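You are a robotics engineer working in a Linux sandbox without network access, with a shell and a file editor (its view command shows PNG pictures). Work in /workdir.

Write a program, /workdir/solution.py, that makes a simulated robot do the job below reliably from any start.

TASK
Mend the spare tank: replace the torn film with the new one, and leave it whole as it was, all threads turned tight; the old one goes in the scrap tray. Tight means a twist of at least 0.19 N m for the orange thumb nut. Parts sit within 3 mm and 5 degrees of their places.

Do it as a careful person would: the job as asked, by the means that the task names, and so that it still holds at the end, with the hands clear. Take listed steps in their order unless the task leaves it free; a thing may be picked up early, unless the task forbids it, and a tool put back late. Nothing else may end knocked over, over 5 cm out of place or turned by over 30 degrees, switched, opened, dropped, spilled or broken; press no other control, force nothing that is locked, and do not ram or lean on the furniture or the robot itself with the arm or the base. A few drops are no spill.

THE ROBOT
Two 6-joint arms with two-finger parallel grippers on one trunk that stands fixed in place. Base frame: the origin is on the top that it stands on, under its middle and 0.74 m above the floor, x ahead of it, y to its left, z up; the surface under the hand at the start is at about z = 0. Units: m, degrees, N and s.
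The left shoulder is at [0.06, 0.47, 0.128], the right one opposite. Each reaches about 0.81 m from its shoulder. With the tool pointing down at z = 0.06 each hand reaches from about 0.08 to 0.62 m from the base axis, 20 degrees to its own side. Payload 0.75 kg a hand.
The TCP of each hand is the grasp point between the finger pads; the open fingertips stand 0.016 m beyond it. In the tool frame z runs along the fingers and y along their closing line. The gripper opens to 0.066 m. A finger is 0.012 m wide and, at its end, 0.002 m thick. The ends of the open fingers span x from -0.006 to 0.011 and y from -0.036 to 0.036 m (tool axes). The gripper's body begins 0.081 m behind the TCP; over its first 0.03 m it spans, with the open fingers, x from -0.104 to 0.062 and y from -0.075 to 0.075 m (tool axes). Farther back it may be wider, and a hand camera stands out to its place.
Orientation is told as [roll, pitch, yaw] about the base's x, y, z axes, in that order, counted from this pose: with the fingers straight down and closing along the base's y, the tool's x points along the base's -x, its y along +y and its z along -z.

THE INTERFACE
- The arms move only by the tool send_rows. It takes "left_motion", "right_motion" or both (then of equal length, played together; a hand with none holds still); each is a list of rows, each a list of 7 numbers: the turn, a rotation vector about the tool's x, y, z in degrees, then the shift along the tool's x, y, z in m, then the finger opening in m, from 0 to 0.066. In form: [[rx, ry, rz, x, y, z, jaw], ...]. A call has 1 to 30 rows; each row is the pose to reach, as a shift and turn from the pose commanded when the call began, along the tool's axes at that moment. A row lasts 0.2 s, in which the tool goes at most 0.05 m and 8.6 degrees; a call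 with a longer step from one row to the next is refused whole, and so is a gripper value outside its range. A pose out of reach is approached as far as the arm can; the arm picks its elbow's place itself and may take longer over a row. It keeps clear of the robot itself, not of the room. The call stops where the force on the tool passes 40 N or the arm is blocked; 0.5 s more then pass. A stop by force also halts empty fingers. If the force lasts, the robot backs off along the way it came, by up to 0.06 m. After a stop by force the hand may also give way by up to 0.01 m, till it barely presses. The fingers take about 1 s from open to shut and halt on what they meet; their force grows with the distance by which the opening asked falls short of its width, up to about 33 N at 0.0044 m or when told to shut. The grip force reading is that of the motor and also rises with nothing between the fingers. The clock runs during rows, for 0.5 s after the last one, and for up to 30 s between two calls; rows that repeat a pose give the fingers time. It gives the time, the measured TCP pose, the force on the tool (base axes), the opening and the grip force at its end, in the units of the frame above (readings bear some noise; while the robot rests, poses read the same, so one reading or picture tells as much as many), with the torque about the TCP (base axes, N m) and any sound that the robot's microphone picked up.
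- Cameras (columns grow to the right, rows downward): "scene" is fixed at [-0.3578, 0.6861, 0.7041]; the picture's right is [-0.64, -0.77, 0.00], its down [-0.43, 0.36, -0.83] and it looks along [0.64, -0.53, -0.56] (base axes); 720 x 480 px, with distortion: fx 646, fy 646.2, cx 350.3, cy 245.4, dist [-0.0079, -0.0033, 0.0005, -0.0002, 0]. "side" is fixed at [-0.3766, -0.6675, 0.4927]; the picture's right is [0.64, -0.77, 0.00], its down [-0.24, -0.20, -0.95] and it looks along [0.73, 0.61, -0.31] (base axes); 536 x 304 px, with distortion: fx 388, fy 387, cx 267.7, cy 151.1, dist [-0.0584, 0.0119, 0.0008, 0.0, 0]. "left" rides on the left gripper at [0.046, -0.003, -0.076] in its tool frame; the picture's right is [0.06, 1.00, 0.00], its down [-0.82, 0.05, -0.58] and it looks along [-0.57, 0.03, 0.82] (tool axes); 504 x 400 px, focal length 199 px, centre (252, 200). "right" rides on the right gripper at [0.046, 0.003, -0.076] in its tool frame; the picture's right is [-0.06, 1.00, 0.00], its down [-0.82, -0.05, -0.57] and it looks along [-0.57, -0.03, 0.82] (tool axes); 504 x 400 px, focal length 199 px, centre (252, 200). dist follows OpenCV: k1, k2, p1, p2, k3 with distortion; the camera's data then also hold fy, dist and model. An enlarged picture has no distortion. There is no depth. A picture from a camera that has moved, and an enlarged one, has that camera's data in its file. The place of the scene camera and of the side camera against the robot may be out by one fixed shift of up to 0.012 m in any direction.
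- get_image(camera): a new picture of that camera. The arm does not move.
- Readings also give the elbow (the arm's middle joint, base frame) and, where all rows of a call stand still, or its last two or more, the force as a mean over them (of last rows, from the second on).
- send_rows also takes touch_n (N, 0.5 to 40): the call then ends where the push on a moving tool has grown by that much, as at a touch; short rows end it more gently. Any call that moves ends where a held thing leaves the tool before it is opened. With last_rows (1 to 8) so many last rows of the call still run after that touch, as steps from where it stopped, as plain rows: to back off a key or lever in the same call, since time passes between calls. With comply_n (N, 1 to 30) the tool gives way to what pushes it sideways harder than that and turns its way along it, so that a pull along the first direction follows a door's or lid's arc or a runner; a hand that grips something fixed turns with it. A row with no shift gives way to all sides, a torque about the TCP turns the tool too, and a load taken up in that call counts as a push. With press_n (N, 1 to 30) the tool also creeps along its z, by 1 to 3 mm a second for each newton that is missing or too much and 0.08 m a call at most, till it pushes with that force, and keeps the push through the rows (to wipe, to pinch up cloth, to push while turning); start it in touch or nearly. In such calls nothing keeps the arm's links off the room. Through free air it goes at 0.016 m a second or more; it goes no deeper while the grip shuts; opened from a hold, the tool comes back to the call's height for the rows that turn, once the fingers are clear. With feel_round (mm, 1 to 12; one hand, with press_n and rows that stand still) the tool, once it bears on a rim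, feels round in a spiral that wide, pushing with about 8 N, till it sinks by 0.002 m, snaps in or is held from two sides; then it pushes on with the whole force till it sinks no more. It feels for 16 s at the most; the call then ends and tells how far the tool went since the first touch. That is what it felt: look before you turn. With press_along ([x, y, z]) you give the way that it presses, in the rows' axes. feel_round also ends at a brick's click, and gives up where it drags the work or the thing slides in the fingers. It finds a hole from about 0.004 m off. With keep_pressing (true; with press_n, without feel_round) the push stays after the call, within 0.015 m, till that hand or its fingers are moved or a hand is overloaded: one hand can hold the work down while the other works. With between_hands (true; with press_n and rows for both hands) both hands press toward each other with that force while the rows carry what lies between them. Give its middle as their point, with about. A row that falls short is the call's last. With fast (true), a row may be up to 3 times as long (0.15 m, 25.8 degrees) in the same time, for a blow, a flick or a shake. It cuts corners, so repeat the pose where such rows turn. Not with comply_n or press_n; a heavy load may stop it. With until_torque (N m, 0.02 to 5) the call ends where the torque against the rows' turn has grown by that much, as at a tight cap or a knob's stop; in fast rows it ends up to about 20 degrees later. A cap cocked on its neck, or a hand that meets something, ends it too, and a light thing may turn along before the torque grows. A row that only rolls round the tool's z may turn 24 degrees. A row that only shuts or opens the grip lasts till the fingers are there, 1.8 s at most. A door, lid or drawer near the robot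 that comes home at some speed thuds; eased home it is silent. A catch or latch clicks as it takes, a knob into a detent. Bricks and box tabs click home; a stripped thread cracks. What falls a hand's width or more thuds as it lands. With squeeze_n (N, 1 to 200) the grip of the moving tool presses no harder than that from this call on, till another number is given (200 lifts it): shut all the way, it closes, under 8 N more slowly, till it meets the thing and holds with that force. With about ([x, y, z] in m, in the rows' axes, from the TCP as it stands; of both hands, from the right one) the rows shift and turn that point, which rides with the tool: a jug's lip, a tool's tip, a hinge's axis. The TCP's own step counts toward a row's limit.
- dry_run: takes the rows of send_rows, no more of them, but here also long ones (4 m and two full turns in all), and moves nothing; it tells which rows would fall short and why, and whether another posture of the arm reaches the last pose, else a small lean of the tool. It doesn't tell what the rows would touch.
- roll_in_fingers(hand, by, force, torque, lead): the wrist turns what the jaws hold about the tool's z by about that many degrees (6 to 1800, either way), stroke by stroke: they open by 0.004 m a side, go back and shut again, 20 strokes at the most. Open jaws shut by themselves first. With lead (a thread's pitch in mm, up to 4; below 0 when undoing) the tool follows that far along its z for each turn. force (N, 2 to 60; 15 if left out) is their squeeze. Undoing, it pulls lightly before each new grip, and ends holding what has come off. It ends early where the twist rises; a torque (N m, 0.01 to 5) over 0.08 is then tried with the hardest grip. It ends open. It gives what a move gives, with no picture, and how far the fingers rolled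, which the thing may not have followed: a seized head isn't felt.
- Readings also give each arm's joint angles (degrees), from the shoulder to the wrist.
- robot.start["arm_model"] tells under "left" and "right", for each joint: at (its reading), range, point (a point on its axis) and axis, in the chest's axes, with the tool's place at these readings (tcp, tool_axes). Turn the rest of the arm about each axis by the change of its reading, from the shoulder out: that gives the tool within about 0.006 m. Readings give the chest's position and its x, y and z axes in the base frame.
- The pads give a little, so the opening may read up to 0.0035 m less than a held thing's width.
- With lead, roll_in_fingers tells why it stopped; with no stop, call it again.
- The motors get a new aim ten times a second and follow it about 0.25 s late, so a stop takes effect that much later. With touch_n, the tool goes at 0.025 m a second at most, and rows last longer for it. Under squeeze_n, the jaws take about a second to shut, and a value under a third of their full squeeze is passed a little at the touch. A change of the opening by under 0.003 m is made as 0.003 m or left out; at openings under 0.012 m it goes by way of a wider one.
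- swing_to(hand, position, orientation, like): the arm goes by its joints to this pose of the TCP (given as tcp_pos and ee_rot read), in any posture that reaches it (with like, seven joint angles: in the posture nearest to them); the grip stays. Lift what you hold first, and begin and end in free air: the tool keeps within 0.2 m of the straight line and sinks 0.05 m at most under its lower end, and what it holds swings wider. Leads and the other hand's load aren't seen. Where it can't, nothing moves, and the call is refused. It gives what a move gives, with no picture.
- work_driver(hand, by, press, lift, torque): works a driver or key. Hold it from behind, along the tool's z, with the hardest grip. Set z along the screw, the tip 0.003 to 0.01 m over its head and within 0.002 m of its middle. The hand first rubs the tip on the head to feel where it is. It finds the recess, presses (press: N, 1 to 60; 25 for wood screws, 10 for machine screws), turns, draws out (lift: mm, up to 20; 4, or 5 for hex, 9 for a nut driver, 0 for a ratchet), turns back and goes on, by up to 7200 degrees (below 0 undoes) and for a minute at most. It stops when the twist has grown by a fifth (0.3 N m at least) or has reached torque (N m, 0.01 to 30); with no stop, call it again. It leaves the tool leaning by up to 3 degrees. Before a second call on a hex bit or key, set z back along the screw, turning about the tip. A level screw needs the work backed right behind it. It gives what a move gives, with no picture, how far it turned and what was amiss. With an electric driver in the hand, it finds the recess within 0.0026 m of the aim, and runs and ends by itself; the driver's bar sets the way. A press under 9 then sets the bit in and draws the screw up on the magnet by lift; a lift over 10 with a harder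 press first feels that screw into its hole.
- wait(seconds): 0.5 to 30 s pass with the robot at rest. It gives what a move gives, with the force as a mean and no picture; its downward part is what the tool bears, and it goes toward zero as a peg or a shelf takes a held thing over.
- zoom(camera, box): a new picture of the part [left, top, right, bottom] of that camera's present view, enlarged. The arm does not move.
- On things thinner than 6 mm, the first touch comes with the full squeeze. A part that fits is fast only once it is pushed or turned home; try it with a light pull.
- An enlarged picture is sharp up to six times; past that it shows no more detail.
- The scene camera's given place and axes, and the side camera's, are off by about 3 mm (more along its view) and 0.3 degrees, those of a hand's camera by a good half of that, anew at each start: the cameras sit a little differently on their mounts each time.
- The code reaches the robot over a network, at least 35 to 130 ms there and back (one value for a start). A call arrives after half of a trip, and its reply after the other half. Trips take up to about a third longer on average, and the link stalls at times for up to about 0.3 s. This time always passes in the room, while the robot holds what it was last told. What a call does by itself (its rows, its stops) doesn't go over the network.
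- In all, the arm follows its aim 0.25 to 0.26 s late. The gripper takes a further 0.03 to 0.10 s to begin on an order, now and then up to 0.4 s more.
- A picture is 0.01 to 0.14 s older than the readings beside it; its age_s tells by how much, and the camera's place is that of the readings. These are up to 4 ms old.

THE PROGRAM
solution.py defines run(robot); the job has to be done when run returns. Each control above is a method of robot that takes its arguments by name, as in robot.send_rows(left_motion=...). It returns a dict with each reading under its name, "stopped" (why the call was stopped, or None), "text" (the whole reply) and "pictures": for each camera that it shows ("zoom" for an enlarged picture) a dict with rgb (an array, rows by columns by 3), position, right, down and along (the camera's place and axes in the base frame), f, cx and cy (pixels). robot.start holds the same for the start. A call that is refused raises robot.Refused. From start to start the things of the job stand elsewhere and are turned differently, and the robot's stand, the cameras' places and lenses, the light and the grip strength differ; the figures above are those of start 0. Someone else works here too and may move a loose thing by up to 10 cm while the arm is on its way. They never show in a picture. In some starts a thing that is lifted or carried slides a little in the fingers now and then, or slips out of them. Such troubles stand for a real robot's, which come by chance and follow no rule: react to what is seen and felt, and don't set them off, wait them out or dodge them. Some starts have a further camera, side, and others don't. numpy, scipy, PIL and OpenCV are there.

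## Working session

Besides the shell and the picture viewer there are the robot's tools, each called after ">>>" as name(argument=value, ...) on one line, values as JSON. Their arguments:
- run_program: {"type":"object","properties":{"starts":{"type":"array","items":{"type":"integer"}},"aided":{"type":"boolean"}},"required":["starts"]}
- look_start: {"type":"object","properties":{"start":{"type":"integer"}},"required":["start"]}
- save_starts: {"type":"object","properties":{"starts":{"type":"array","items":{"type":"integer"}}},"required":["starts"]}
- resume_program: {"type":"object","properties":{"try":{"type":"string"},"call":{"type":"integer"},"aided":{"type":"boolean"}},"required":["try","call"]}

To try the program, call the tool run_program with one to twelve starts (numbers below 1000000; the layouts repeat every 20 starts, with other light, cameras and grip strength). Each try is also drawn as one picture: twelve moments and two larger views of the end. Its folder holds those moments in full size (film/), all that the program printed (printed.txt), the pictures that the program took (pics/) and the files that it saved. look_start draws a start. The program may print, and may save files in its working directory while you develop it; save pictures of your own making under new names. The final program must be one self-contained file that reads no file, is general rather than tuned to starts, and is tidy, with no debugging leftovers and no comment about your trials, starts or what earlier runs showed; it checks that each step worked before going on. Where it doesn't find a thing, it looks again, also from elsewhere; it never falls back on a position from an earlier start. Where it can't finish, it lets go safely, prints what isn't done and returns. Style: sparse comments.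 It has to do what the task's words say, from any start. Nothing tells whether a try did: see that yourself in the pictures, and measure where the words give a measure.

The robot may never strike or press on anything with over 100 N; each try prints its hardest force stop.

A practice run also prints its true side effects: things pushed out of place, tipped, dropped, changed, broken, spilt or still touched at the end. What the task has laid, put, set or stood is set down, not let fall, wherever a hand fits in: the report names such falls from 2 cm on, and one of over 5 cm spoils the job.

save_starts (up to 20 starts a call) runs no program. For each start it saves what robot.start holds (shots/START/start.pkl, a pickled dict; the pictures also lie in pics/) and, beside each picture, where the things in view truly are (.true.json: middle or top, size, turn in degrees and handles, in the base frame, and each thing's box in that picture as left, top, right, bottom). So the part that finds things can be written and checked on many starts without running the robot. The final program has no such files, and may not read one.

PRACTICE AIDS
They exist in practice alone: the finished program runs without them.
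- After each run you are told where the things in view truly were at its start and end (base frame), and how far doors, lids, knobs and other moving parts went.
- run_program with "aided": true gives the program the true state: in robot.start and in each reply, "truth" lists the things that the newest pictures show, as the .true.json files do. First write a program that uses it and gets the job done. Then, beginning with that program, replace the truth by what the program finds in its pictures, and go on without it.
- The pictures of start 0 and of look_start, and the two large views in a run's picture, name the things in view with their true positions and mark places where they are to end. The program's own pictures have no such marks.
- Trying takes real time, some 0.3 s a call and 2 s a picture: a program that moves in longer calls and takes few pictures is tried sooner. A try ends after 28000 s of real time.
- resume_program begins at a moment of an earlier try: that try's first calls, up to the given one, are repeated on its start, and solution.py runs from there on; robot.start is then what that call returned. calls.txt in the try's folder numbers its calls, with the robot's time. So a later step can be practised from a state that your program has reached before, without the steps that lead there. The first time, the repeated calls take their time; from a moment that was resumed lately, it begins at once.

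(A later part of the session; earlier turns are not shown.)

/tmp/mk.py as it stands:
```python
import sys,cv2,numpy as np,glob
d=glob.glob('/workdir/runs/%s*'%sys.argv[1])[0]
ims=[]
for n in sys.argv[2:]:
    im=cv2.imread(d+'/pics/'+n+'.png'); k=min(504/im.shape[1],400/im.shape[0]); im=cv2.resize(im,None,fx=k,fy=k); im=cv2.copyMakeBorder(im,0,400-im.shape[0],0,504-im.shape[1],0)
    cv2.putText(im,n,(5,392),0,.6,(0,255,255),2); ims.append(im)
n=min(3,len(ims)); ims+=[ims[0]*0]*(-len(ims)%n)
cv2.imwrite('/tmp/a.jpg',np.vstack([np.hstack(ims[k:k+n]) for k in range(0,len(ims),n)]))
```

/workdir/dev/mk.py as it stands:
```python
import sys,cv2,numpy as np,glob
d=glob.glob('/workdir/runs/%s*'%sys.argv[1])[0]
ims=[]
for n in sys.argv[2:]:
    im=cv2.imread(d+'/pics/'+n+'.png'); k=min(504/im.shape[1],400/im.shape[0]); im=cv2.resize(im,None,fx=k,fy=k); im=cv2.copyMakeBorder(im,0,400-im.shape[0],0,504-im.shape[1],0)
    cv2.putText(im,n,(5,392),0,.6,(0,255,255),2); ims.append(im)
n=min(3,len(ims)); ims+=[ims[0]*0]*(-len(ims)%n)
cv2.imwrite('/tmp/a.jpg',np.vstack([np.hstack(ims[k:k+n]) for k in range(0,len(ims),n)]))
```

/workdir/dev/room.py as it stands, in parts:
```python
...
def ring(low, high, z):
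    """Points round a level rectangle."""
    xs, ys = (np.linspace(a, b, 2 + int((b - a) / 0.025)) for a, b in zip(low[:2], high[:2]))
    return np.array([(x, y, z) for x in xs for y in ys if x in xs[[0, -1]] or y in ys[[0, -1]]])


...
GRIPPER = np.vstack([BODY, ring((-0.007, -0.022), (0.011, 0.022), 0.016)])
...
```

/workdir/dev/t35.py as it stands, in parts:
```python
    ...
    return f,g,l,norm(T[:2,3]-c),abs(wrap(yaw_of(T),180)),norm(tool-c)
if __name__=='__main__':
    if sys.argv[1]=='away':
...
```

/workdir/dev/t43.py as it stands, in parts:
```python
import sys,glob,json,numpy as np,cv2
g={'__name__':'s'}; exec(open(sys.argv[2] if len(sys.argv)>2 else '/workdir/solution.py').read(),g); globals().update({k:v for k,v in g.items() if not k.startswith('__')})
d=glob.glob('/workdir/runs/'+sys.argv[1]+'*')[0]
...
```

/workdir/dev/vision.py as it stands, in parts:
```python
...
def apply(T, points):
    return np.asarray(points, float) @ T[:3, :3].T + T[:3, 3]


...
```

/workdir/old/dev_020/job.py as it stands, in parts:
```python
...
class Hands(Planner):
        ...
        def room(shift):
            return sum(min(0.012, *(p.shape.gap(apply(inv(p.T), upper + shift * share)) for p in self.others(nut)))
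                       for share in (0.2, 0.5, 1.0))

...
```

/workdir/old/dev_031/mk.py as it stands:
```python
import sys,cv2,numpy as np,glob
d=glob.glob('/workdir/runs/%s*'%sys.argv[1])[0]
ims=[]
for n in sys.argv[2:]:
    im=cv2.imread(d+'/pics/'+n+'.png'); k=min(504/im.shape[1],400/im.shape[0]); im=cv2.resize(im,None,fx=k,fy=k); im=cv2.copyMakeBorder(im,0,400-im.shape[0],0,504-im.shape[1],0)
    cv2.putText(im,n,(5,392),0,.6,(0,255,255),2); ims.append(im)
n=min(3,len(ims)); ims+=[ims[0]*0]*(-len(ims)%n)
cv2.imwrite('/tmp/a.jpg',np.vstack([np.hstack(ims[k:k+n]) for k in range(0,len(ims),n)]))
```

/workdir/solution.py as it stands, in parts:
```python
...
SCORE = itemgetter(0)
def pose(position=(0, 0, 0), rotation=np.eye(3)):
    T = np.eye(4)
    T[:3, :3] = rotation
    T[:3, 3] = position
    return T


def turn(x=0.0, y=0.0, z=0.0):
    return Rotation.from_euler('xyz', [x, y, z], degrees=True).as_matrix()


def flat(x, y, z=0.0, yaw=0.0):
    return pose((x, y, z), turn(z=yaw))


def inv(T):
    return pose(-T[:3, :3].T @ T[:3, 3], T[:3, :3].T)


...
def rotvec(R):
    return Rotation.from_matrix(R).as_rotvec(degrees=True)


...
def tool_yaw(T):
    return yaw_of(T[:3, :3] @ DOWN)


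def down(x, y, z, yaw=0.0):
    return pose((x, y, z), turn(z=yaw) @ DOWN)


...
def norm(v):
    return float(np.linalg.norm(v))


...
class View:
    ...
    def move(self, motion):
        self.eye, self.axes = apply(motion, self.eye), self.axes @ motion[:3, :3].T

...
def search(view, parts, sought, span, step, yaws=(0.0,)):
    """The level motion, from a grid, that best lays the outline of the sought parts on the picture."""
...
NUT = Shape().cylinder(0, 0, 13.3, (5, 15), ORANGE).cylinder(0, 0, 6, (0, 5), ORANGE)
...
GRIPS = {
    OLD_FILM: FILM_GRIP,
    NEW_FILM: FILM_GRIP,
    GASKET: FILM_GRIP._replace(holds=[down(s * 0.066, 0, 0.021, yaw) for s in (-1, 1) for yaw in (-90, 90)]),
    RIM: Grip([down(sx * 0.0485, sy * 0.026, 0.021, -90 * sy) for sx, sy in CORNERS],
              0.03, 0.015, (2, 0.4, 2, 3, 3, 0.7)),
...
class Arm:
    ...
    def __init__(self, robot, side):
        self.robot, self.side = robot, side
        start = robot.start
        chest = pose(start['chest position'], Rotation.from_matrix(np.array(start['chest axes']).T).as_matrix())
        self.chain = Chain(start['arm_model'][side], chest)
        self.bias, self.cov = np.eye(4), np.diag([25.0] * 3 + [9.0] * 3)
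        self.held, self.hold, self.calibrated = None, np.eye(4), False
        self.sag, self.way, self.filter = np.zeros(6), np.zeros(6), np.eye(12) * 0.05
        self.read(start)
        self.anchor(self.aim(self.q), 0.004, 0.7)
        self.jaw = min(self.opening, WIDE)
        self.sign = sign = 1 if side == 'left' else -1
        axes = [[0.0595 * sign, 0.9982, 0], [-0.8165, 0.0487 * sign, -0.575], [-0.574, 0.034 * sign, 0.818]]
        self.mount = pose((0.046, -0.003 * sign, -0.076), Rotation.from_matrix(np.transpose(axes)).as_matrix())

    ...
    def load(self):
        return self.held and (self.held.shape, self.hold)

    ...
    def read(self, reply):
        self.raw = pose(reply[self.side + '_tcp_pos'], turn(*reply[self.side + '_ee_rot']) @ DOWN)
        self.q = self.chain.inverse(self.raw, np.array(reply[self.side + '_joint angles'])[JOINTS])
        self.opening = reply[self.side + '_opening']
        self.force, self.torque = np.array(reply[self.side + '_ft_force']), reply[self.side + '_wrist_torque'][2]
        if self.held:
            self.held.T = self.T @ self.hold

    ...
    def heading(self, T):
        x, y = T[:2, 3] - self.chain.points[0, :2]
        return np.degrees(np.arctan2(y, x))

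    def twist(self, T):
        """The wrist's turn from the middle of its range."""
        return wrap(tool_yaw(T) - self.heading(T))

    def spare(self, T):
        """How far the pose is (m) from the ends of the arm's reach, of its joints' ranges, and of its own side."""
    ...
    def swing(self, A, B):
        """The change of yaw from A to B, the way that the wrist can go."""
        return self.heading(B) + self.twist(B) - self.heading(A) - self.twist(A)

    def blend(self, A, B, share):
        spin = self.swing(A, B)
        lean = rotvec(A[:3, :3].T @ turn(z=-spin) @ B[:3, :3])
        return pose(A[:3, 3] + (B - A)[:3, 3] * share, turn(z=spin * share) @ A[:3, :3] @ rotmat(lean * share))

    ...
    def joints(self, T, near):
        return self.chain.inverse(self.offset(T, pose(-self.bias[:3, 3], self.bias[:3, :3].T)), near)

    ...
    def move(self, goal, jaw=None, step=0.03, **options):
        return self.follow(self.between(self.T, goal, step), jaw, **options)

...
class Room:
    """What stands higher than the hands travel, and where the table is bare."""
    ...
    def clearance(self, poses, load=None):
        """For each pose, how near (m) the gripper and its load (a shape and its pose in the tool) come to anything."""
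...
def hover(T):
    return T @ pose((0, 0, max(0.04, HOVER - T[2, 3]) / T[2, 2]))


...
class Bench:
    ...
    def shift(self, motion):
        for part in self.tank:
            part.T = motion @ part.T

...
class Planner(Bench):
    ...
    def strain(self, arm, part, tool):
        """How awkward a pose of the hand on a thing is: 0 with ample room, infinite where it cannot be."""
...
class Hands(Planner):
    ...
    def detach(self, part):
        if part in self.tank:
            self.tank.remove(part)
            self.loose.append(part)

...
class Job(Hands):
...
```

View /tmp/a.jpg

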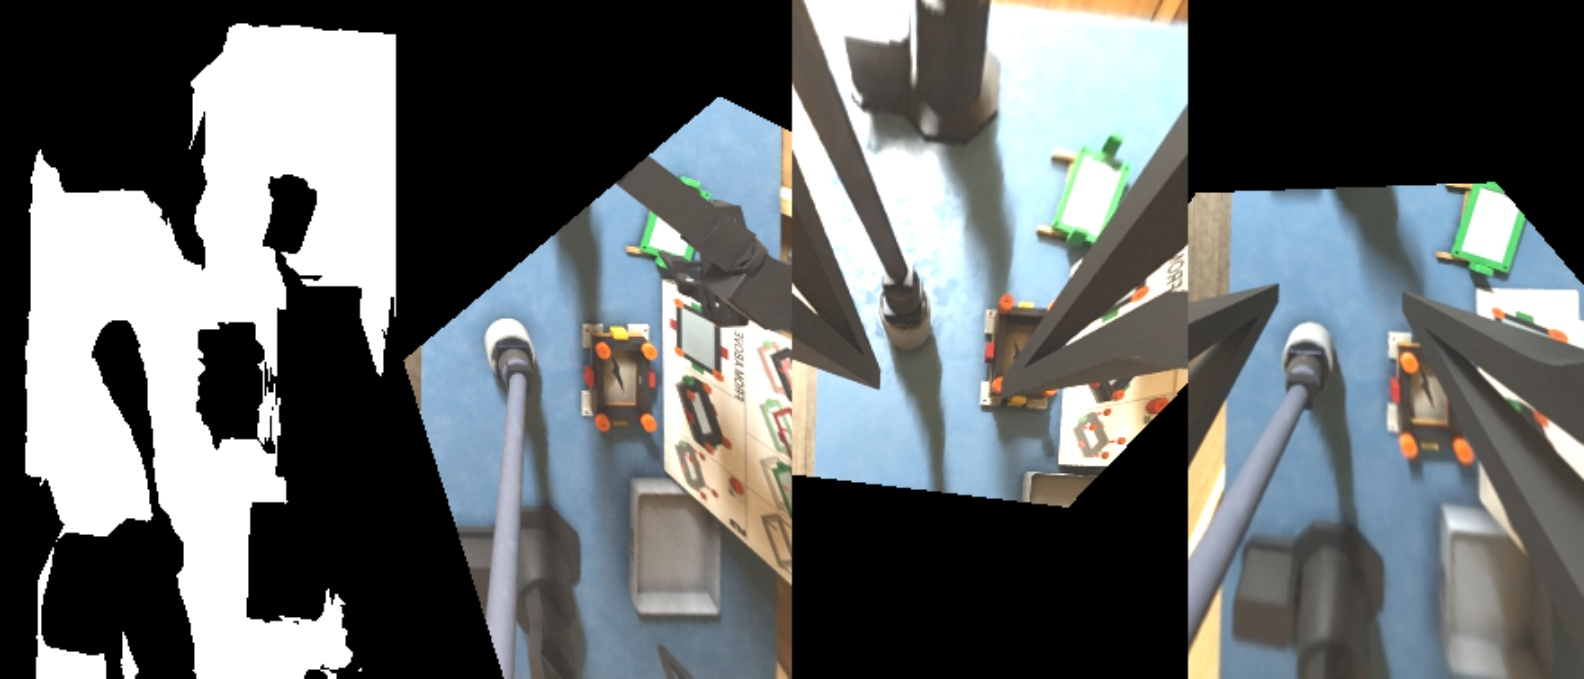

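```bash
cd /workdir; python3 dev/mk.py 042_start462 443_left 446_left 449_left 454_left 456_left 457_zoom; sed -n 398,412p runs/042_start462/calls.txt | awk '{printf "%s:%s:%s ", $1,$2,$4}'; ls shots | head -30 | tr '\n' ' '; sed -n '/^GRIPS/,/^$/p;/^class Grip/,/^$/p;/^Grip/,/^$/p' dev/*.py | head -30; cat dev/hand.py | head -40
```

```text
398:801.4:send_rows 399:805.9:send_rows 400:806.0:get_image 401:812.9:send_rows 402:814.5:send_rows 403:814.6:get_image 404:814.9:zoom 405:821.7:send_rows 406:828.0:send_rows 407:828.1:get_image 408:830.1:send_rows 409:830.2:get_image 410:830.6:zoom 411:838.0:send_rows 412:844.4:send_rows 0 1 10 11 11330 12 12331 13 1320 13332 14 14333 15 15334 16 16335 17 17336 18 18337 19 19338 2 20339 2321 3 300 301 302 303 Grip = namedtuple('Grip', 'holds jaw width play')
FILM_GRIP = Grip([down(0, s * 0.093, 0.022, yaw) for s in (-1, 1) for yaw in (0, 180)],
                 0.028, 0.012, (2, 0.3, 2, 2, 3, 0.7))
GRIPS = {
GRIPS = {
    OLD_FILM: FILM_GRIP,
    OLD_FILM: FILM_GRIP,
    NEW_FILM: FILM_GRIP,
    NEW_FILM: FILM_GRIP,
    GASKET: FILM_GRIP._replace(holds=[down(s * 0.066, 0, 0.021, yaw) for s in (-1, 1) for yaw in (-90, 90)]),
    GASKET: FILM_GRIP._replace(holds=[down(s * 0.066, 0, 0.021, yaw) for s in (-1, 1) for yaw in (-90, 90)]),
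    RIM: Grip([down(sx * 0.0485, sy * 0.026, 0.021, -90 * sy) for sx, sy in CORNERS],
    RIM: Grip([down(sx * 0.0485, sy * 0.026, 0.021, -90 * sy) for sx, sy in CORNERS],
              0.03, 0.015, (2, 0.4, 2, 3, 3, 0.7)),
              0.03, 0.015, (2, 0.4, 2, 3, 3, 0.7)),
    NUT: Grip([down(0, 0, 0.019, yaw) for yaw in range(0, 360, 30)], 0.04, 0.026, (2, 0.3, 1.5, 0.7, 3, 0.1)),
    NUT: Grip([down(0, 0, 0.019, yaw) for yaw in range(0, 360, 30)], 0.04, 0.026, (2, 0.3, 1.5, 0.7, 3, 0.1)),
}
}
KNOB = np.array([0, 0, 0.01])
KNOB = np.array([0, 0, 0.01])




# ---------------------------------------------------------------- the fingers as their camera sees them

# Outline of one shut finger in the tool frame: the tip's two corners, then round the blade and its knuckle.
FINGER = np.array([[8.4, -0.1, 15.5], [-1.9, -0.2, 15.5], [-26.6, 6.8, -51.7], [-38, 12, -63], [-12, 2, -75],
                   [11, 39, -69], [29, 22, -54], [31, 18, -52], [19.2, 22.2, -35.5]]) / 1000


def finger(T, opening, side):
    return apply(T, (FINGER + (0, opening / 2, 0)) * (1, side, 1))


def hide_fingers(view, T, opening):
    for side in (-1, 1):
        polygon = np.clip(view.project(finger(T, opening, side)), -2e4, 2e4)
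        cv2.fillPoly(view.hidden, [np.round(polygon).astype(np.int32)], 1)
    grow = 2 * round(view.f / 90) + 1
    view.hidden = cv2.dilate(view.hidden, np.ones((grow, grow), np.uint8))


def finger_edges(view, bodies):
    opening, T = bodies[0]
    points, normals = [], []
    for side in (-1, 1):
        corners = finger(T, opening, side)
        middle = view.project(0.35 * (corners[0] + corners[1]) + 0.15 * (corners[2] + corners[-1]))
        for a, b, start, end in ((0, 1, 0.15, 0.85), (1, 2, 0.03, 0.45), (0, -1, 0.03, 0.4)):
            line = corners[a] + (corners[b] - corners[a]) * np.linspace(start, end, 30)[:, None]
            first, last = view.project(line[[0, -1]])
            normal = unit(last - first)[::-1] * (1, -1)
            points += list(line)
            normals += [normal * np.sign(normal @ (first - middle))] * len(line)
    seen = view.shows(view.project(points), 4)
    return np.array(points)[seen], np.array(normals)[seen], *(np.full(seen.sum(), v) for v in (BLACK, OTHER, 0))
```

View /tmp/a.jpg

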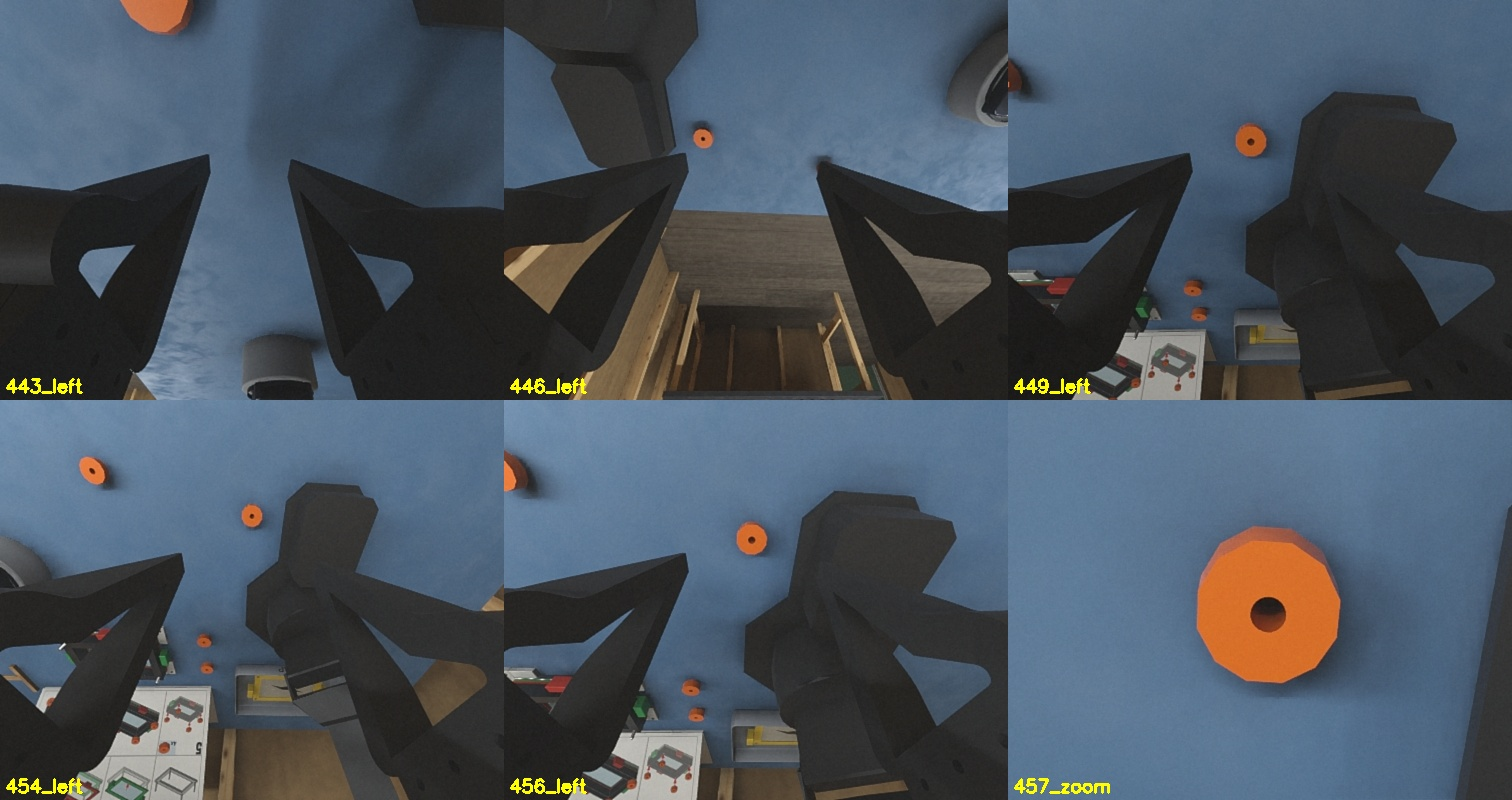

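```bash
cd /workdir; cat > dev/exp15.py <<'EOF'


def run(robot):
    robot.start['arm_model'] = robot.start.get('arm_model') or pickle_start()['arm_model']
    job = Job(robot)
    arm = job.arms[0]
    job.shift(flat(0.19, 0.11))
    nut = job.nuts[0]
    job.detach(nut)
    nut.T = flat(-0.099, 0.370, 0, 10)
    print('at', arm.T[:3, 3].round(3), arm.q.round())
    def dry(goal):
        T = inv(arm.command) @ goal
        by = -arm.swing(arm.T, goal)
        rows = [inv(arm.command) @ arm.blend(arm.T, goal, s) for s in np.linspace(0.1, 1, 10)]
        r = robot.dry_run(left_motion=[[float(v) for v in (*rotvec(T[:3, :3]), *T[:3, 3], 0.04)] for T in rows])
        return r['text'][:330].replace('\n', ' | ')
    for hold in GRIPS[NUT].holds:
        T = nut.T @ hold
        print(round(tool_yaw(T)), 'strain %.2f clear %.3f spare %.3f twist %.0f' % (job.strain(arm, nut, T), job.room.clearance([T, hover(T)]).min(), min(arm.spare(T), arm.spare(hover(T))), arm.twist(T)), dry(T))
    tops = [(lean, yaw, down(-0.099, 0.370, 0.016, yaw) @ pose(rotation=turn(y=lean)) @ pose((0, 0, -0.016))) for lean, yaw in product((0, 25, -25, 45), range(0, 360, 30))]
    for s, lean, yaw, T in sorted(((job.strain(arm, nut, T) + norm(T[:2, 2]), lean, yaw, T) for lean, yaw, T in tops), key=SCORE)[:3]:
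        print('drag', round(s, 2), lean, yaw, 'spare %.3f' % arm.spare(hover(T)), arm.joints(hover(T), arm.q).round(), dry(hover(T)))
    print(arm.chain.range.tolist())


def pickle_start():
    import pickle
    return pickle.load(open('/workdir/shots/2/start.pkl', 'rb'))
EOF
cat old/final_e.py dev/exp15.py | sed "s/self.cameras = .*/self.cameras = []/" > solution.py
```

```text
(no output)
```

>>> resume_program(try="042_start462", call=402)

```text
start 462: the program ran to its end; ended at 816 s after 15 calls; force stops 0; side effects: none; picture: runs/043_start462/film.png
truly, at the start (base frame, m): new film middle [0.195, -0.148, 0.014], turned 61.0 degrees; red gasket middle [0.19, 0.11, 0.021], turned -90.0 degrees; black tank rim middle [0.19, 0.11, 0.025], turned -90.0 degrees; orange thumb nut middle [0.141, 0.186, 0.042], turned -90.0 degrees; orange thumb nut middle [0.141, 0.035, 0.042], turned -90.0 degrees; orange thumb nut middle [0.238, 0.186, 0.042], turned -90.0 degrees; orange thumb nut middle [0.238, 0.035, 0.042], turned -90.0 degrees; torn film middle [0.19, 0.11, 0.018], turned -90.0 degrees; scrap top [0.315, 0.48, 0.004], turned -90.0 degrees; scrap tray middle [0.315, 0.48, 0.015], turned -90.0 degrees; wooden rest middle [0.3, -0.23, 0.004], turned -90.0 degrees; leaflet middle [0.424, 0.082, 0.133], turned -87.0 degrees; steel bottom plate middle [0.19, 0.11, 0.024], turned -90.0 degrees
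truly, at the end (base frame, m): new film middle [0.19, 0.111, 0.018], turned 90.0 degrees; red gasket middle [0.19, 0.111, 0.021], turned -90.0 degrees; black tank rim middle [0.19, 0.111, 0.025], turned -90.0 degrees; orange thumb nut middle [-0.137, 0.181, 0.008], turned -176.0 degrees; orange thumb nut middle [0.145, 0.287, 0.008], turned -137.0 degrees; orange thumb nut middle [-0.096, 0.371, 0.008], turned -136.0 degrees; orange thumb nut middle [0.233, 0.286, 0.008], turned -96.0 degrees; torn film middle [0.314, 0.48, 0.014], turned -90.0 degrees; scrap top [0.315, 0.48, 0.004], turned -90.0 degrees; wooden rest middle [0.3, -0.23, 0.004], turned -90.0 degrees; steel bottom plate middle [0.19, 0.111, 0.024], turned -90.0 degrees; scrap tray middle [0.315, 0.48, 0.015], turned -90.0 degrees
e 0.028 twist -22 left hand would fall short: row 1, 2, 3, 4, 5, 6, 7, 8, 9, 10 (row 1: the arm would meet the robot's body; short by 0.012 m and 13.0 degrees; no clear posture reaches the last pose from here)
-140 strain inf clear -0.007 spare 0.028 twist 8 left hand would fall short: row 1, 2, 3, 4, 5, 6, 7, 8, 9, 10 (row 1: the arm would meet the robot's body; short by 0.012 m and 11.0 degrees; no clear posture reaches the last pose from here)
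-110 strain 0.94 clear 0.001 spare 0.028 twist 38 left hand would fall short: row 1, 2, 3, 4, 5, 6, 7, 8, 9, 10 (row 1: the arm would meet the robot's body; short by 0.012 m and 8.0 degrees; no clear posture reaches the last pose from here; it does with the tool turned by [14.0, 6.0, 0.0] degrees about the base axes)
-80 strain 0.98 clear 0.000 spare 0.028 twist 68 left hand would fall short: row 1, 2, 3, 4, 5, 6, 7, 8, 9, 10 (row 1: the arm would meet the robot's body; short by 0.012 m and 6.0 degrees; no clear posture reaches the last pose from here; it does with the tool turned by [15.0, 3.0, 0.0] degrees about the base axes)
-50 strain inf clear -0.008 spare 0.028 twist 98 left hand would fall short: row 1, 2, 3, 4, 5, 6, 7, 8, 9, 10 (row 1: the arm would meet the robot's body; short by 0.012 m and 4.0 degrees; no clear posture reaches the last pose from here; it does with the tool turned by [30.0, -2.0, 0.0] degrees about the base axes)
-20 strain inf clear -0.008 spare 0.028 twist 128 left hand would fall short: row 1, 2, 3, 4, 5, 6, 7, 8, 9, 10 (row 1: the arm would meet the robot's body; short by 0.012 m and 2.0 degrees; no clear posture reaches the last pose from here)
drag 0.59 0 90 spare 0.028 [148. -27. 143.  -0.  64. 238.] left hand would fall short: row 1, 2, 3, 4, 5, 6, 7, 8, 9, 10 (row 1: the arm would meet the robot's body; short by 0.004 m and 14.0 degrees; another posture of the arm reaches the last pose)
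drag 0.75 0 270 spare 0.028 [148. -27. 143.   0.  64.  58.] left hand would fall short: row 1, 2, 3, 4, 5, 6, 7, 8, 9, 10 (row 1: the arm would meet the robot's body; short by 0.004 m and 5.0 degrees; another posture of the arm reaches the last pose)
drag 0.86 0 60 spare 0.020 [148. -27. 143.  -0.  64. 208.] left hand would fall short: row 1, 2, 3, 4, 5, 6, 7, 8, 9, 10 (row 1: the arm would meet the robot's body; short by 0.004 m and 15.0 degrees; another posture of the arm reaches the last pose)
[[-175.0, 175.0], [-104.0, 70.0], [2.0, 178.0], [-175.0, 175.0], [-105.0, 126.0], [-175.0, 175.0]]
```

```bash
cd /workdir; cut -c1-330 runs/043_start462/printed.txt | head -7; grep -h -o "[^|]*out of reach[^|]*" runs/*/log.txt | cut -c1-260 | sort | uniq | head -8
```

```text
at [-0.103  0.375  0.113] [150. -27. 139.   0.  71. 148.]
10 strain inf clear -0.008 spare 0.014 twist 158 left hand would fall short: row 1, 2, 3, 4, 5, 6, 7, 8, 9, 10 (row 1: the arm would meet the robot's body; short by 0.012 m and 1.0 degrees; no clear posture reaches the last pose from here)
40 strain inf clear -0.004 spare -0.000 twist -172 left hand would fall short: row 1, 2, 3, 4, 5, 6, 7, 8, 9, 10 (row 1: the arm would meet the robot's body; short by 0.012 m and 24.0 degrees; no clear posture reaches the last pose from here; it does with the tool turned by [30.0, -2.0, 0.0] degrees about the base axes)
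70 strain 0.76 clear 0.005 spare 0.028 twist -142 left hand would fall short: row 1, 2, 3, 4, 5, 6, 7, 8, 9, 10 (row 1: the arm would meet the robot's body; short by 0.012 m and 22.0 degrees; another posture of the arm reaches the last pose)
100 strain 0.79 clear 0.004 spare 0.028 twist -112 left hand would fall short: row 1, 2, 3, 4, 5, 6, 7, 8, 9, 10 (row 1: the arm would meet the robot's body; short by 0.012 m and 20.0 degrees; another posture of the arm reaches the last pose)
130 strain inf clear -0.005 spare 0.028 twist -82 left hand would fall short: row 1, 2, 3, 4, 5, 6, 7, 8, 9, 10 (row 1: the arm would meet the robot's body; short by 0.012 m and 18.0 degrees; no clear posture reaches the last pose from here; it does with the tool turned by [30.0, -2.0, 0.0] degrees about the base axes)
160 strain inf clear -0.008 spare 0.028 twist -52 left hand would fall short: row 1, 2, 3, 4, 5, 6, 7, 8, 9, 10 (row 1: the arm would meet the robot's body; short by 0.012 m and 16.0 degrees; no clear posture reaches the last pose from here)
[117 327s] TROUBLE the left arm was stopped: out of reach
[224 549s] TROUBLE the right arm was stopped: out of reach
```

```bash
cd /workdir; cat > dev/exp16.py <<'EOF'


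def run(robot):
    import pickle, re
    robot.start['arm_model'] = pickle.load(open('/workdir/shots/2/start.pkl', 'rb'))['arm_model']
    job = Job(robot)
    arm = job.arms[0]
    arm.move(down(0.2, 0.3, 0.27))
    arm.move(down(0.1, 0.2, 0.27, -80))
    sx, sy = arm.chain.points[0, :2]
    out = []
    def at(h, r, z, tw, lean=0):
        return down(sx + r * np.cos(np.radians(h)), sy + r * np.sin(np.radians(h)), z, h + tw)
    h0, tw0 = arm.heading(arm.T), arm.twist(arm.T)
    for h, z, tw in product((-158, -145, -130, -110, -90, -45, 0), (0.02, 0.055, 0.092, 0.115, 0.22, 0.29), range(-165, 166, 30)):
        way = [at(h0 + (h - h0) * s, 0.29, 0.27, tw0 + (tw - tw0) * s) for s in np.linspace(0.2, 1, 5)] + [at(h, 0.29, z, tw)]
        radii = np.arange(0.27, 0.125, -0.008)
        way += [at(h, r, z, tw) for r in radii]
        rows = [inv(arm.command) @ T for T in way]
        try:
            text = robot.dry_run(left_motion=[[float(v) for v in (*rotvec(T[:3, :3]), *T[:3, 3], 0.04)] for T in rows])['text']
        except robot.Refused as e:
            text = 'refused ' + str(e)
        m = re.search(r'short: row ([\d, ]+)', text)
        bad = [int(k) for k in re.findall(r'\d+', m.group(1))] if m else []
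        out.append((h, z, tw, bad, text[:300], [way[k - 1] for k in bad[:1]], way[-1]))
    pickle.dump((out, arm.chain.points), open('keepout.pkl', 'wb'))
    print(len(out), sum(bool(o[3]) for o in out))
EOF
cat old/final_e.py dev/exp16.py | sed "s/self.cameras = .*/self.cameras = []/" > solution.py
```

```text
(no output)
```

>>> resume_program(try="042_start462", call=5)

```text
start 462: the program ran to its end; ended at 73 s after 506 calls; force stops 0; side effects: none; picture: runs/044_start462/film.png
truly, at the start (base frame, m): new film middle [0.195, -0.148, 0.014], turned 61.0 degrees; red gasket middle [0.19, 0.11, 0.021], turned -90.0 degrees; black tank rim middle [0.19, 0.11, 0.025], turned -90.0 degrees; orange thumb nut middle [0.141, 0.186, 0.042], turned -90.0 degrees; orange thumb nut middle [0.141, 0.035, 0.042], turned -90.0 degrees; orange thumb nut middle [0.238, 0.186, 0.042], turned -90.0 degrees; orange thumb nut middle [0.238, 0.035, 0.042], turned -90.0 degrees; torn film middle [0.19, 0.11, 0.018], turned -90.0 degrees; scrap top [0.315, 0.48, 0.004], turned -90.0 degrees; scrap tray middle [0.315, 0.48, 0.015], turned -90.0 degrees; wooden rest middle [0.3, -0.23, 0.004], turned -90.0 degrees; leaflet middle [0.424, 0.082, 0.133], turned -87.0 degrees; steel bottom plate middle [0.19, 0.11, 0.024], turned -90.0 degrees
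truly, at the end (base frame, m): new film middle [0.195, -0.148, 0.014], turned 61.0 degrees; red gasket middle [0.19, 0.11, 0.021], turned -90.0 degrees; black tank rim middle [0.19, 0.11, 0.025], turned -90.0 degrees; orange thumb nut middle [0.141, 0.186, 0.042], turned -90.0 degrees; orange thumb nut middle [0.141, 0.035, 0.042], turned -90.0 degrees; orange thumb nut middle [0.238, 0.186, 0.042], turned -90.0 degrees; orange thumb nut middle [0.238, 0.035, 0.042], turned -90.0 degrees; torn film middle [0.19, 0.11, 0.018], turned -90.0 degrees; scrap top [0.315, 0.48, 0.004], turned -90.0 degrees; wooden rest middle [0.3, -0.23, 0.004], turned -90.0 degrees; steel bottom plate middle [0.19, 0.11, 0.024], turned -90.0 degrees; leaflet middle [0.424, 0.082, 0.133], turned -87.0 degrees; scrap tray middle [0.315, 0.48, 0.015], turned -90.0 degrees
504 277
```

```bash
cd /workdir; cp old/final_e.py solution.py; cat > dev/t44.py <<'EOF'
import sys,pickle,numpy as np,re,collections
g={'__name__':'s'}; exec(open('/workdir/solution.py').read(),g); globals().update({k:v for k,v in g.items() if not k.startswith('__')})
out,pts=pickle.load(open('/workdir/runs/044_start462/keepout.pkl','rb'))
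radii=np.arange(0.27,0.125,-0.008); room=Room(); sx,sy=pts[0,:2]
def at(h,r,z,tw): return down(sx+r*np.cos(np.radians(h)),sy+r*np.sin(np.radians(h)),z,h+tw)
if __name__=='__main__':
    print(pts.round(3).tolist())
    print(collections.Counter(re.sub(r'[\d.]+','',o[4].split('(')[-1].split(';')[0])[:70] for o in out if o[3]))
    key=None
    for h,z,tw,bad,text,*_ in out:
        if (h,z)!=key: print('\n%5d %.3f'%(h,z),end=' '); key=(h,z)
        if not bad: print('      .',end=''); continue
        k=bad[0]-7
        if k<0: print('  early',end=''); continue
        print(' %3d/%-2d'%(radii[k]*1000,round(room.clearance([at(h,radii[k],z,tw)])[0]*1000)),end='')
EOF
python3 dev/t44.py
```

```text
[[0.06, 0.47, 0.08], [0.06, 0.47, 0.128], [0.065, 0.468, 0.434], [0.242, 0.385, 0.477], [0.33, 0.343, 0.498], [0.329, 0.344, 0.394]]
Counter({"row : the arm would meet the robot's body": 205, ' is at the shoulder)': 72})

 -158 0.020   early  early  early 262/19 262/16 246/10 238/14 238/14 246/8  262/19 262/16 246/10
 -158 0.055   early  early  early 246/20 246/19 238/14 205/-5 181/-14 238/14 246/20 246/20 238/17
 -158 0.092   early  early  early 229/28 229/28 221/23 197/14 181/12 213/20 229/27 229/28 213/20
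 -158 0.115   early  early  early      .      .      .      .      .      .      .      .      .
 -158 0.220   early  early  early      .      .      .      .      .      .      .      .      .
 -158 0.290   early  early  early      .      .      .      .      .      .      .      .      .
 -145 0.020   early  early 181/5  229/17 229/22 213/9  189/3  197/15 189/6  221/12 229/22 213/9 
 -145 0.055   early  early 173/9  213/25 205/20 205/18 181/6  149/-4 173/6  205/18 205/21 205/20
 -145 0.092   early  early 149/2  157/10 181/27 181/25 165/20 141/10 149/2  173/22 181/26 181/10
 -145 0.115   early  early      .      .      .      .      .      .      .      .      .      .
 -145 0.220   early  early      .      .      .      .      .      .      .      .      .      .
 -145 0.290   early  early      .      .      .      .      .      .      .      .      .      .
 -130 0.020   early  early 165/14 173/14 173/18 165/10 149/10 165/22 165/14 173/14 173/18 173/-5
 -130 0.055   early  early 165/17 165/17 157/21 141/8  133/1  157/24 157/9  165/17 157/10 141/-37
 -130 0.092   early  early 141/-6 141/-6 133/3  125/-7 125/-7 141/11 141/-6 141/-6 133/1  125/-33
 -130 0.115   early  early      .      .      .      .      .      .      .      .      .      .
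 -130 0.220   early  early      .      .      .      .      .      .      .      .      .      .
 -130 0.290   early  early      .      .      .      .      .      .      .      .      .      .
 -110 0.020   early 165/16 173/25 173/25 165/31 133/1  133/1  165/32 173/25 173/25 165/17 149/-29
 -110 0.055   early 157/10 165/17 165/17 157/24 125/-7 125/-7 149/17 165/17 165/17 157/10 125/-52
 -110 0.092   early 133/1  149/2  149/2  141/10      .      . 141/11 149/2  149/2  133/1       .
 -110 0.115   early      .      .      .      .      .      .      .      .      .      .      .
 -110 0.220   early      .      .      .      .      .      .      .      .      .      .      .
 -110 0.290   early      .      .      .      .      .      .      .      .      .      .      .
  -90 0.020  149/-28 149/4  165/17 165/17 165/32 141/9  133/1  149/17 165/17 165/17 165/17 149/-28
  -90 0.055  125/-52 141/-2 157/9  157/9  157/24 125/-7      . 141/10 157/9  157/9  157/10 133/-44
  -90 0.092       . 125/-4 141/-6 141/-5 141/10      .      . 125/-3 141/-6 141/-5 133/1       .
  -90 0.115       .      .      .      .      .      .      .      .      .      .      .      .
  -90 0.220       .      .      .      .      .      .      .      .      .      .      .      .
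  -90 0.290       .      .      .      .      .      .      .      .      .      .      .      .
  -45 0.020  157/-20 173/23 173/25 173/25 165/32 133/1  141/9  173/39 173/25 173/25 165/17  early
  -45 0.055  133/-44 157/10 165/17 165/17 149/17 125/-7 133/1  157/24 165/17 165/17 149/4   early
  -45 0.092       . 141/6  149/2  149/2  133/4       . 125/-7 141/11 149/2  149/2  133/1   early
  -45 0.115       .      .      .      .      .      .      .      .      .      .      .  early
  -45 0.220       .      .      .      .      .      .      .      .      .      .      .  early
  -45 0.290       .      .      .      .      .      .      .      .      .      .      .  early
    0 0.020  157/-20 165/17 165/17 173/25 165/32 141/9  141/9  165/32 165/17  early  early  early
    0 0.055  133/-44 157/10 157/9  157/9  157/24 133/1  133/1  157/24 157/9   early  early  early
    0 0.092       . 141/6  141/-5 141/-5 141/11 125/-7 125/-7 141/11 141/-5  early  early  early
    0 0.115       .      .      .      .      .      .      .      .      .  early  early  early
    0 0.220       .      .      .      .      .      .      .      .      .  early  early  early
    0 0.290       .      .      .      .      .      .      .      .      .  early  early  early
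```

```bash
cd /workdir; cat > dev/t45.py <<'EOF'
exec(open('/workdir/dev/t44.py').read().split("if __name__")[0])
from scipy.optimize import minimize
FING=np.vstack([ring((-0.007-0.37*h,-0.023-0.45*h),(0.011+0.2*h,0.023+0.45*h),0.016-h) for h in (0.015,0.03,0.048)])
def gap(P,p):
    back,side,r,top=p
    x,y=P[...,0]-0.06,np.abs(P[...,1])-0.47
    flat_=np.minimum(np.hypot(x,y)-r,np.max([np.abs(y)-side,x,-back-x],axis=0))
    return np.maximum(flat_,P[...,2]-top).min(-1)
edge=[];free=[]
for h,z,tw,bad,text,*_ in out:
    k=bad[0]-7 if bad else len(radii)
    if k<0: continue
    if bad: edge.append(at(h,radii[k]+0.004,z,tw))
    else: free+= [at(h,r,z,tw) for r in radii[::4]]
for name,pts_ in (('grip',GRIPPER),('grip+fing',np.vstack([GRIPPER,FING]))):
    E=np.array([apply(T,pts_) for T in edge]); F=np.array([apply(T,pts_) for T in free])
    best=min((minimize(lambda p:np.sum(gap(E,p)**2)+np.sum(np.minimum(gap(F,p),0)**2),[0.2,0.09,0.11,t],method='Nelder-Mead') for t in (0.085,0.095,0.11)),key=lambda r:r.fun)
    print(name,best.x.round(4),np.percentile(gap(E,best.x)*1000,[0,5,25,50,75,95,100]).round(1),gap(F,best.x).min())
    for p in ([0.2,0.085,0.115,0.097],[0.205,0.09,0.115,0.098]):
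        print('  ',p,np.percentile(gap(E,p)*1000,[0,5,25,50,75,95,100]).round(1),gap(F,p).min().round(4),[round(gap(apply(down(-0.099,0.37,0.019,y),pts_),p)*1000) for y in range(0,360,30)])
EOF
python3 dev/t45.py
```

```text
grip [0.1958 0.0716 0.1181 0.0984] [-22.9 -13.4  -8.4   3.5   6.6  11.5  13.1] 0.0005848679372322391
   [0.2, 0.085, 0.115, 0.097] [-25.6 -17.8  -7.    0.4   8.   11.2  16.2] 0.002 [-28, -28, -27, -15, -28, -28, -28, -28, -27, -15, -28, -28]
   [0.205, 0.09, 0.115, 0.098] [-30.3 -22.   -9.3  -1.8   7.   11.2  16.2] 0.001 [-29, -29, -29, -20, -29, -29, -29, -29, -29, -20, -29, -29]
grip+fing [0.2065 0.0771 0.123  0.0723] [-18.3 -10.   -2.3  -0.4   3.7   7.5   8.4] -0.002723558706829443
   [0.2, 0.085, 0.115, 0.097] [-26.1 -18.1 -10.   -6.1  -1.1   6.9  12. ] 0.002 [-30, -36, -27, -15, -29, -36, -30, -34, -27, -15, -28, -34]
   [0.205, 0.09, 0.115, 0.098] [-30.3 -22.4 -12.4  -8.   -1.3   6.9  12. ] 0.001 [-35, -41, -29, -20, -34, -41, -35, -39, -29, -20, -30, -39]
```

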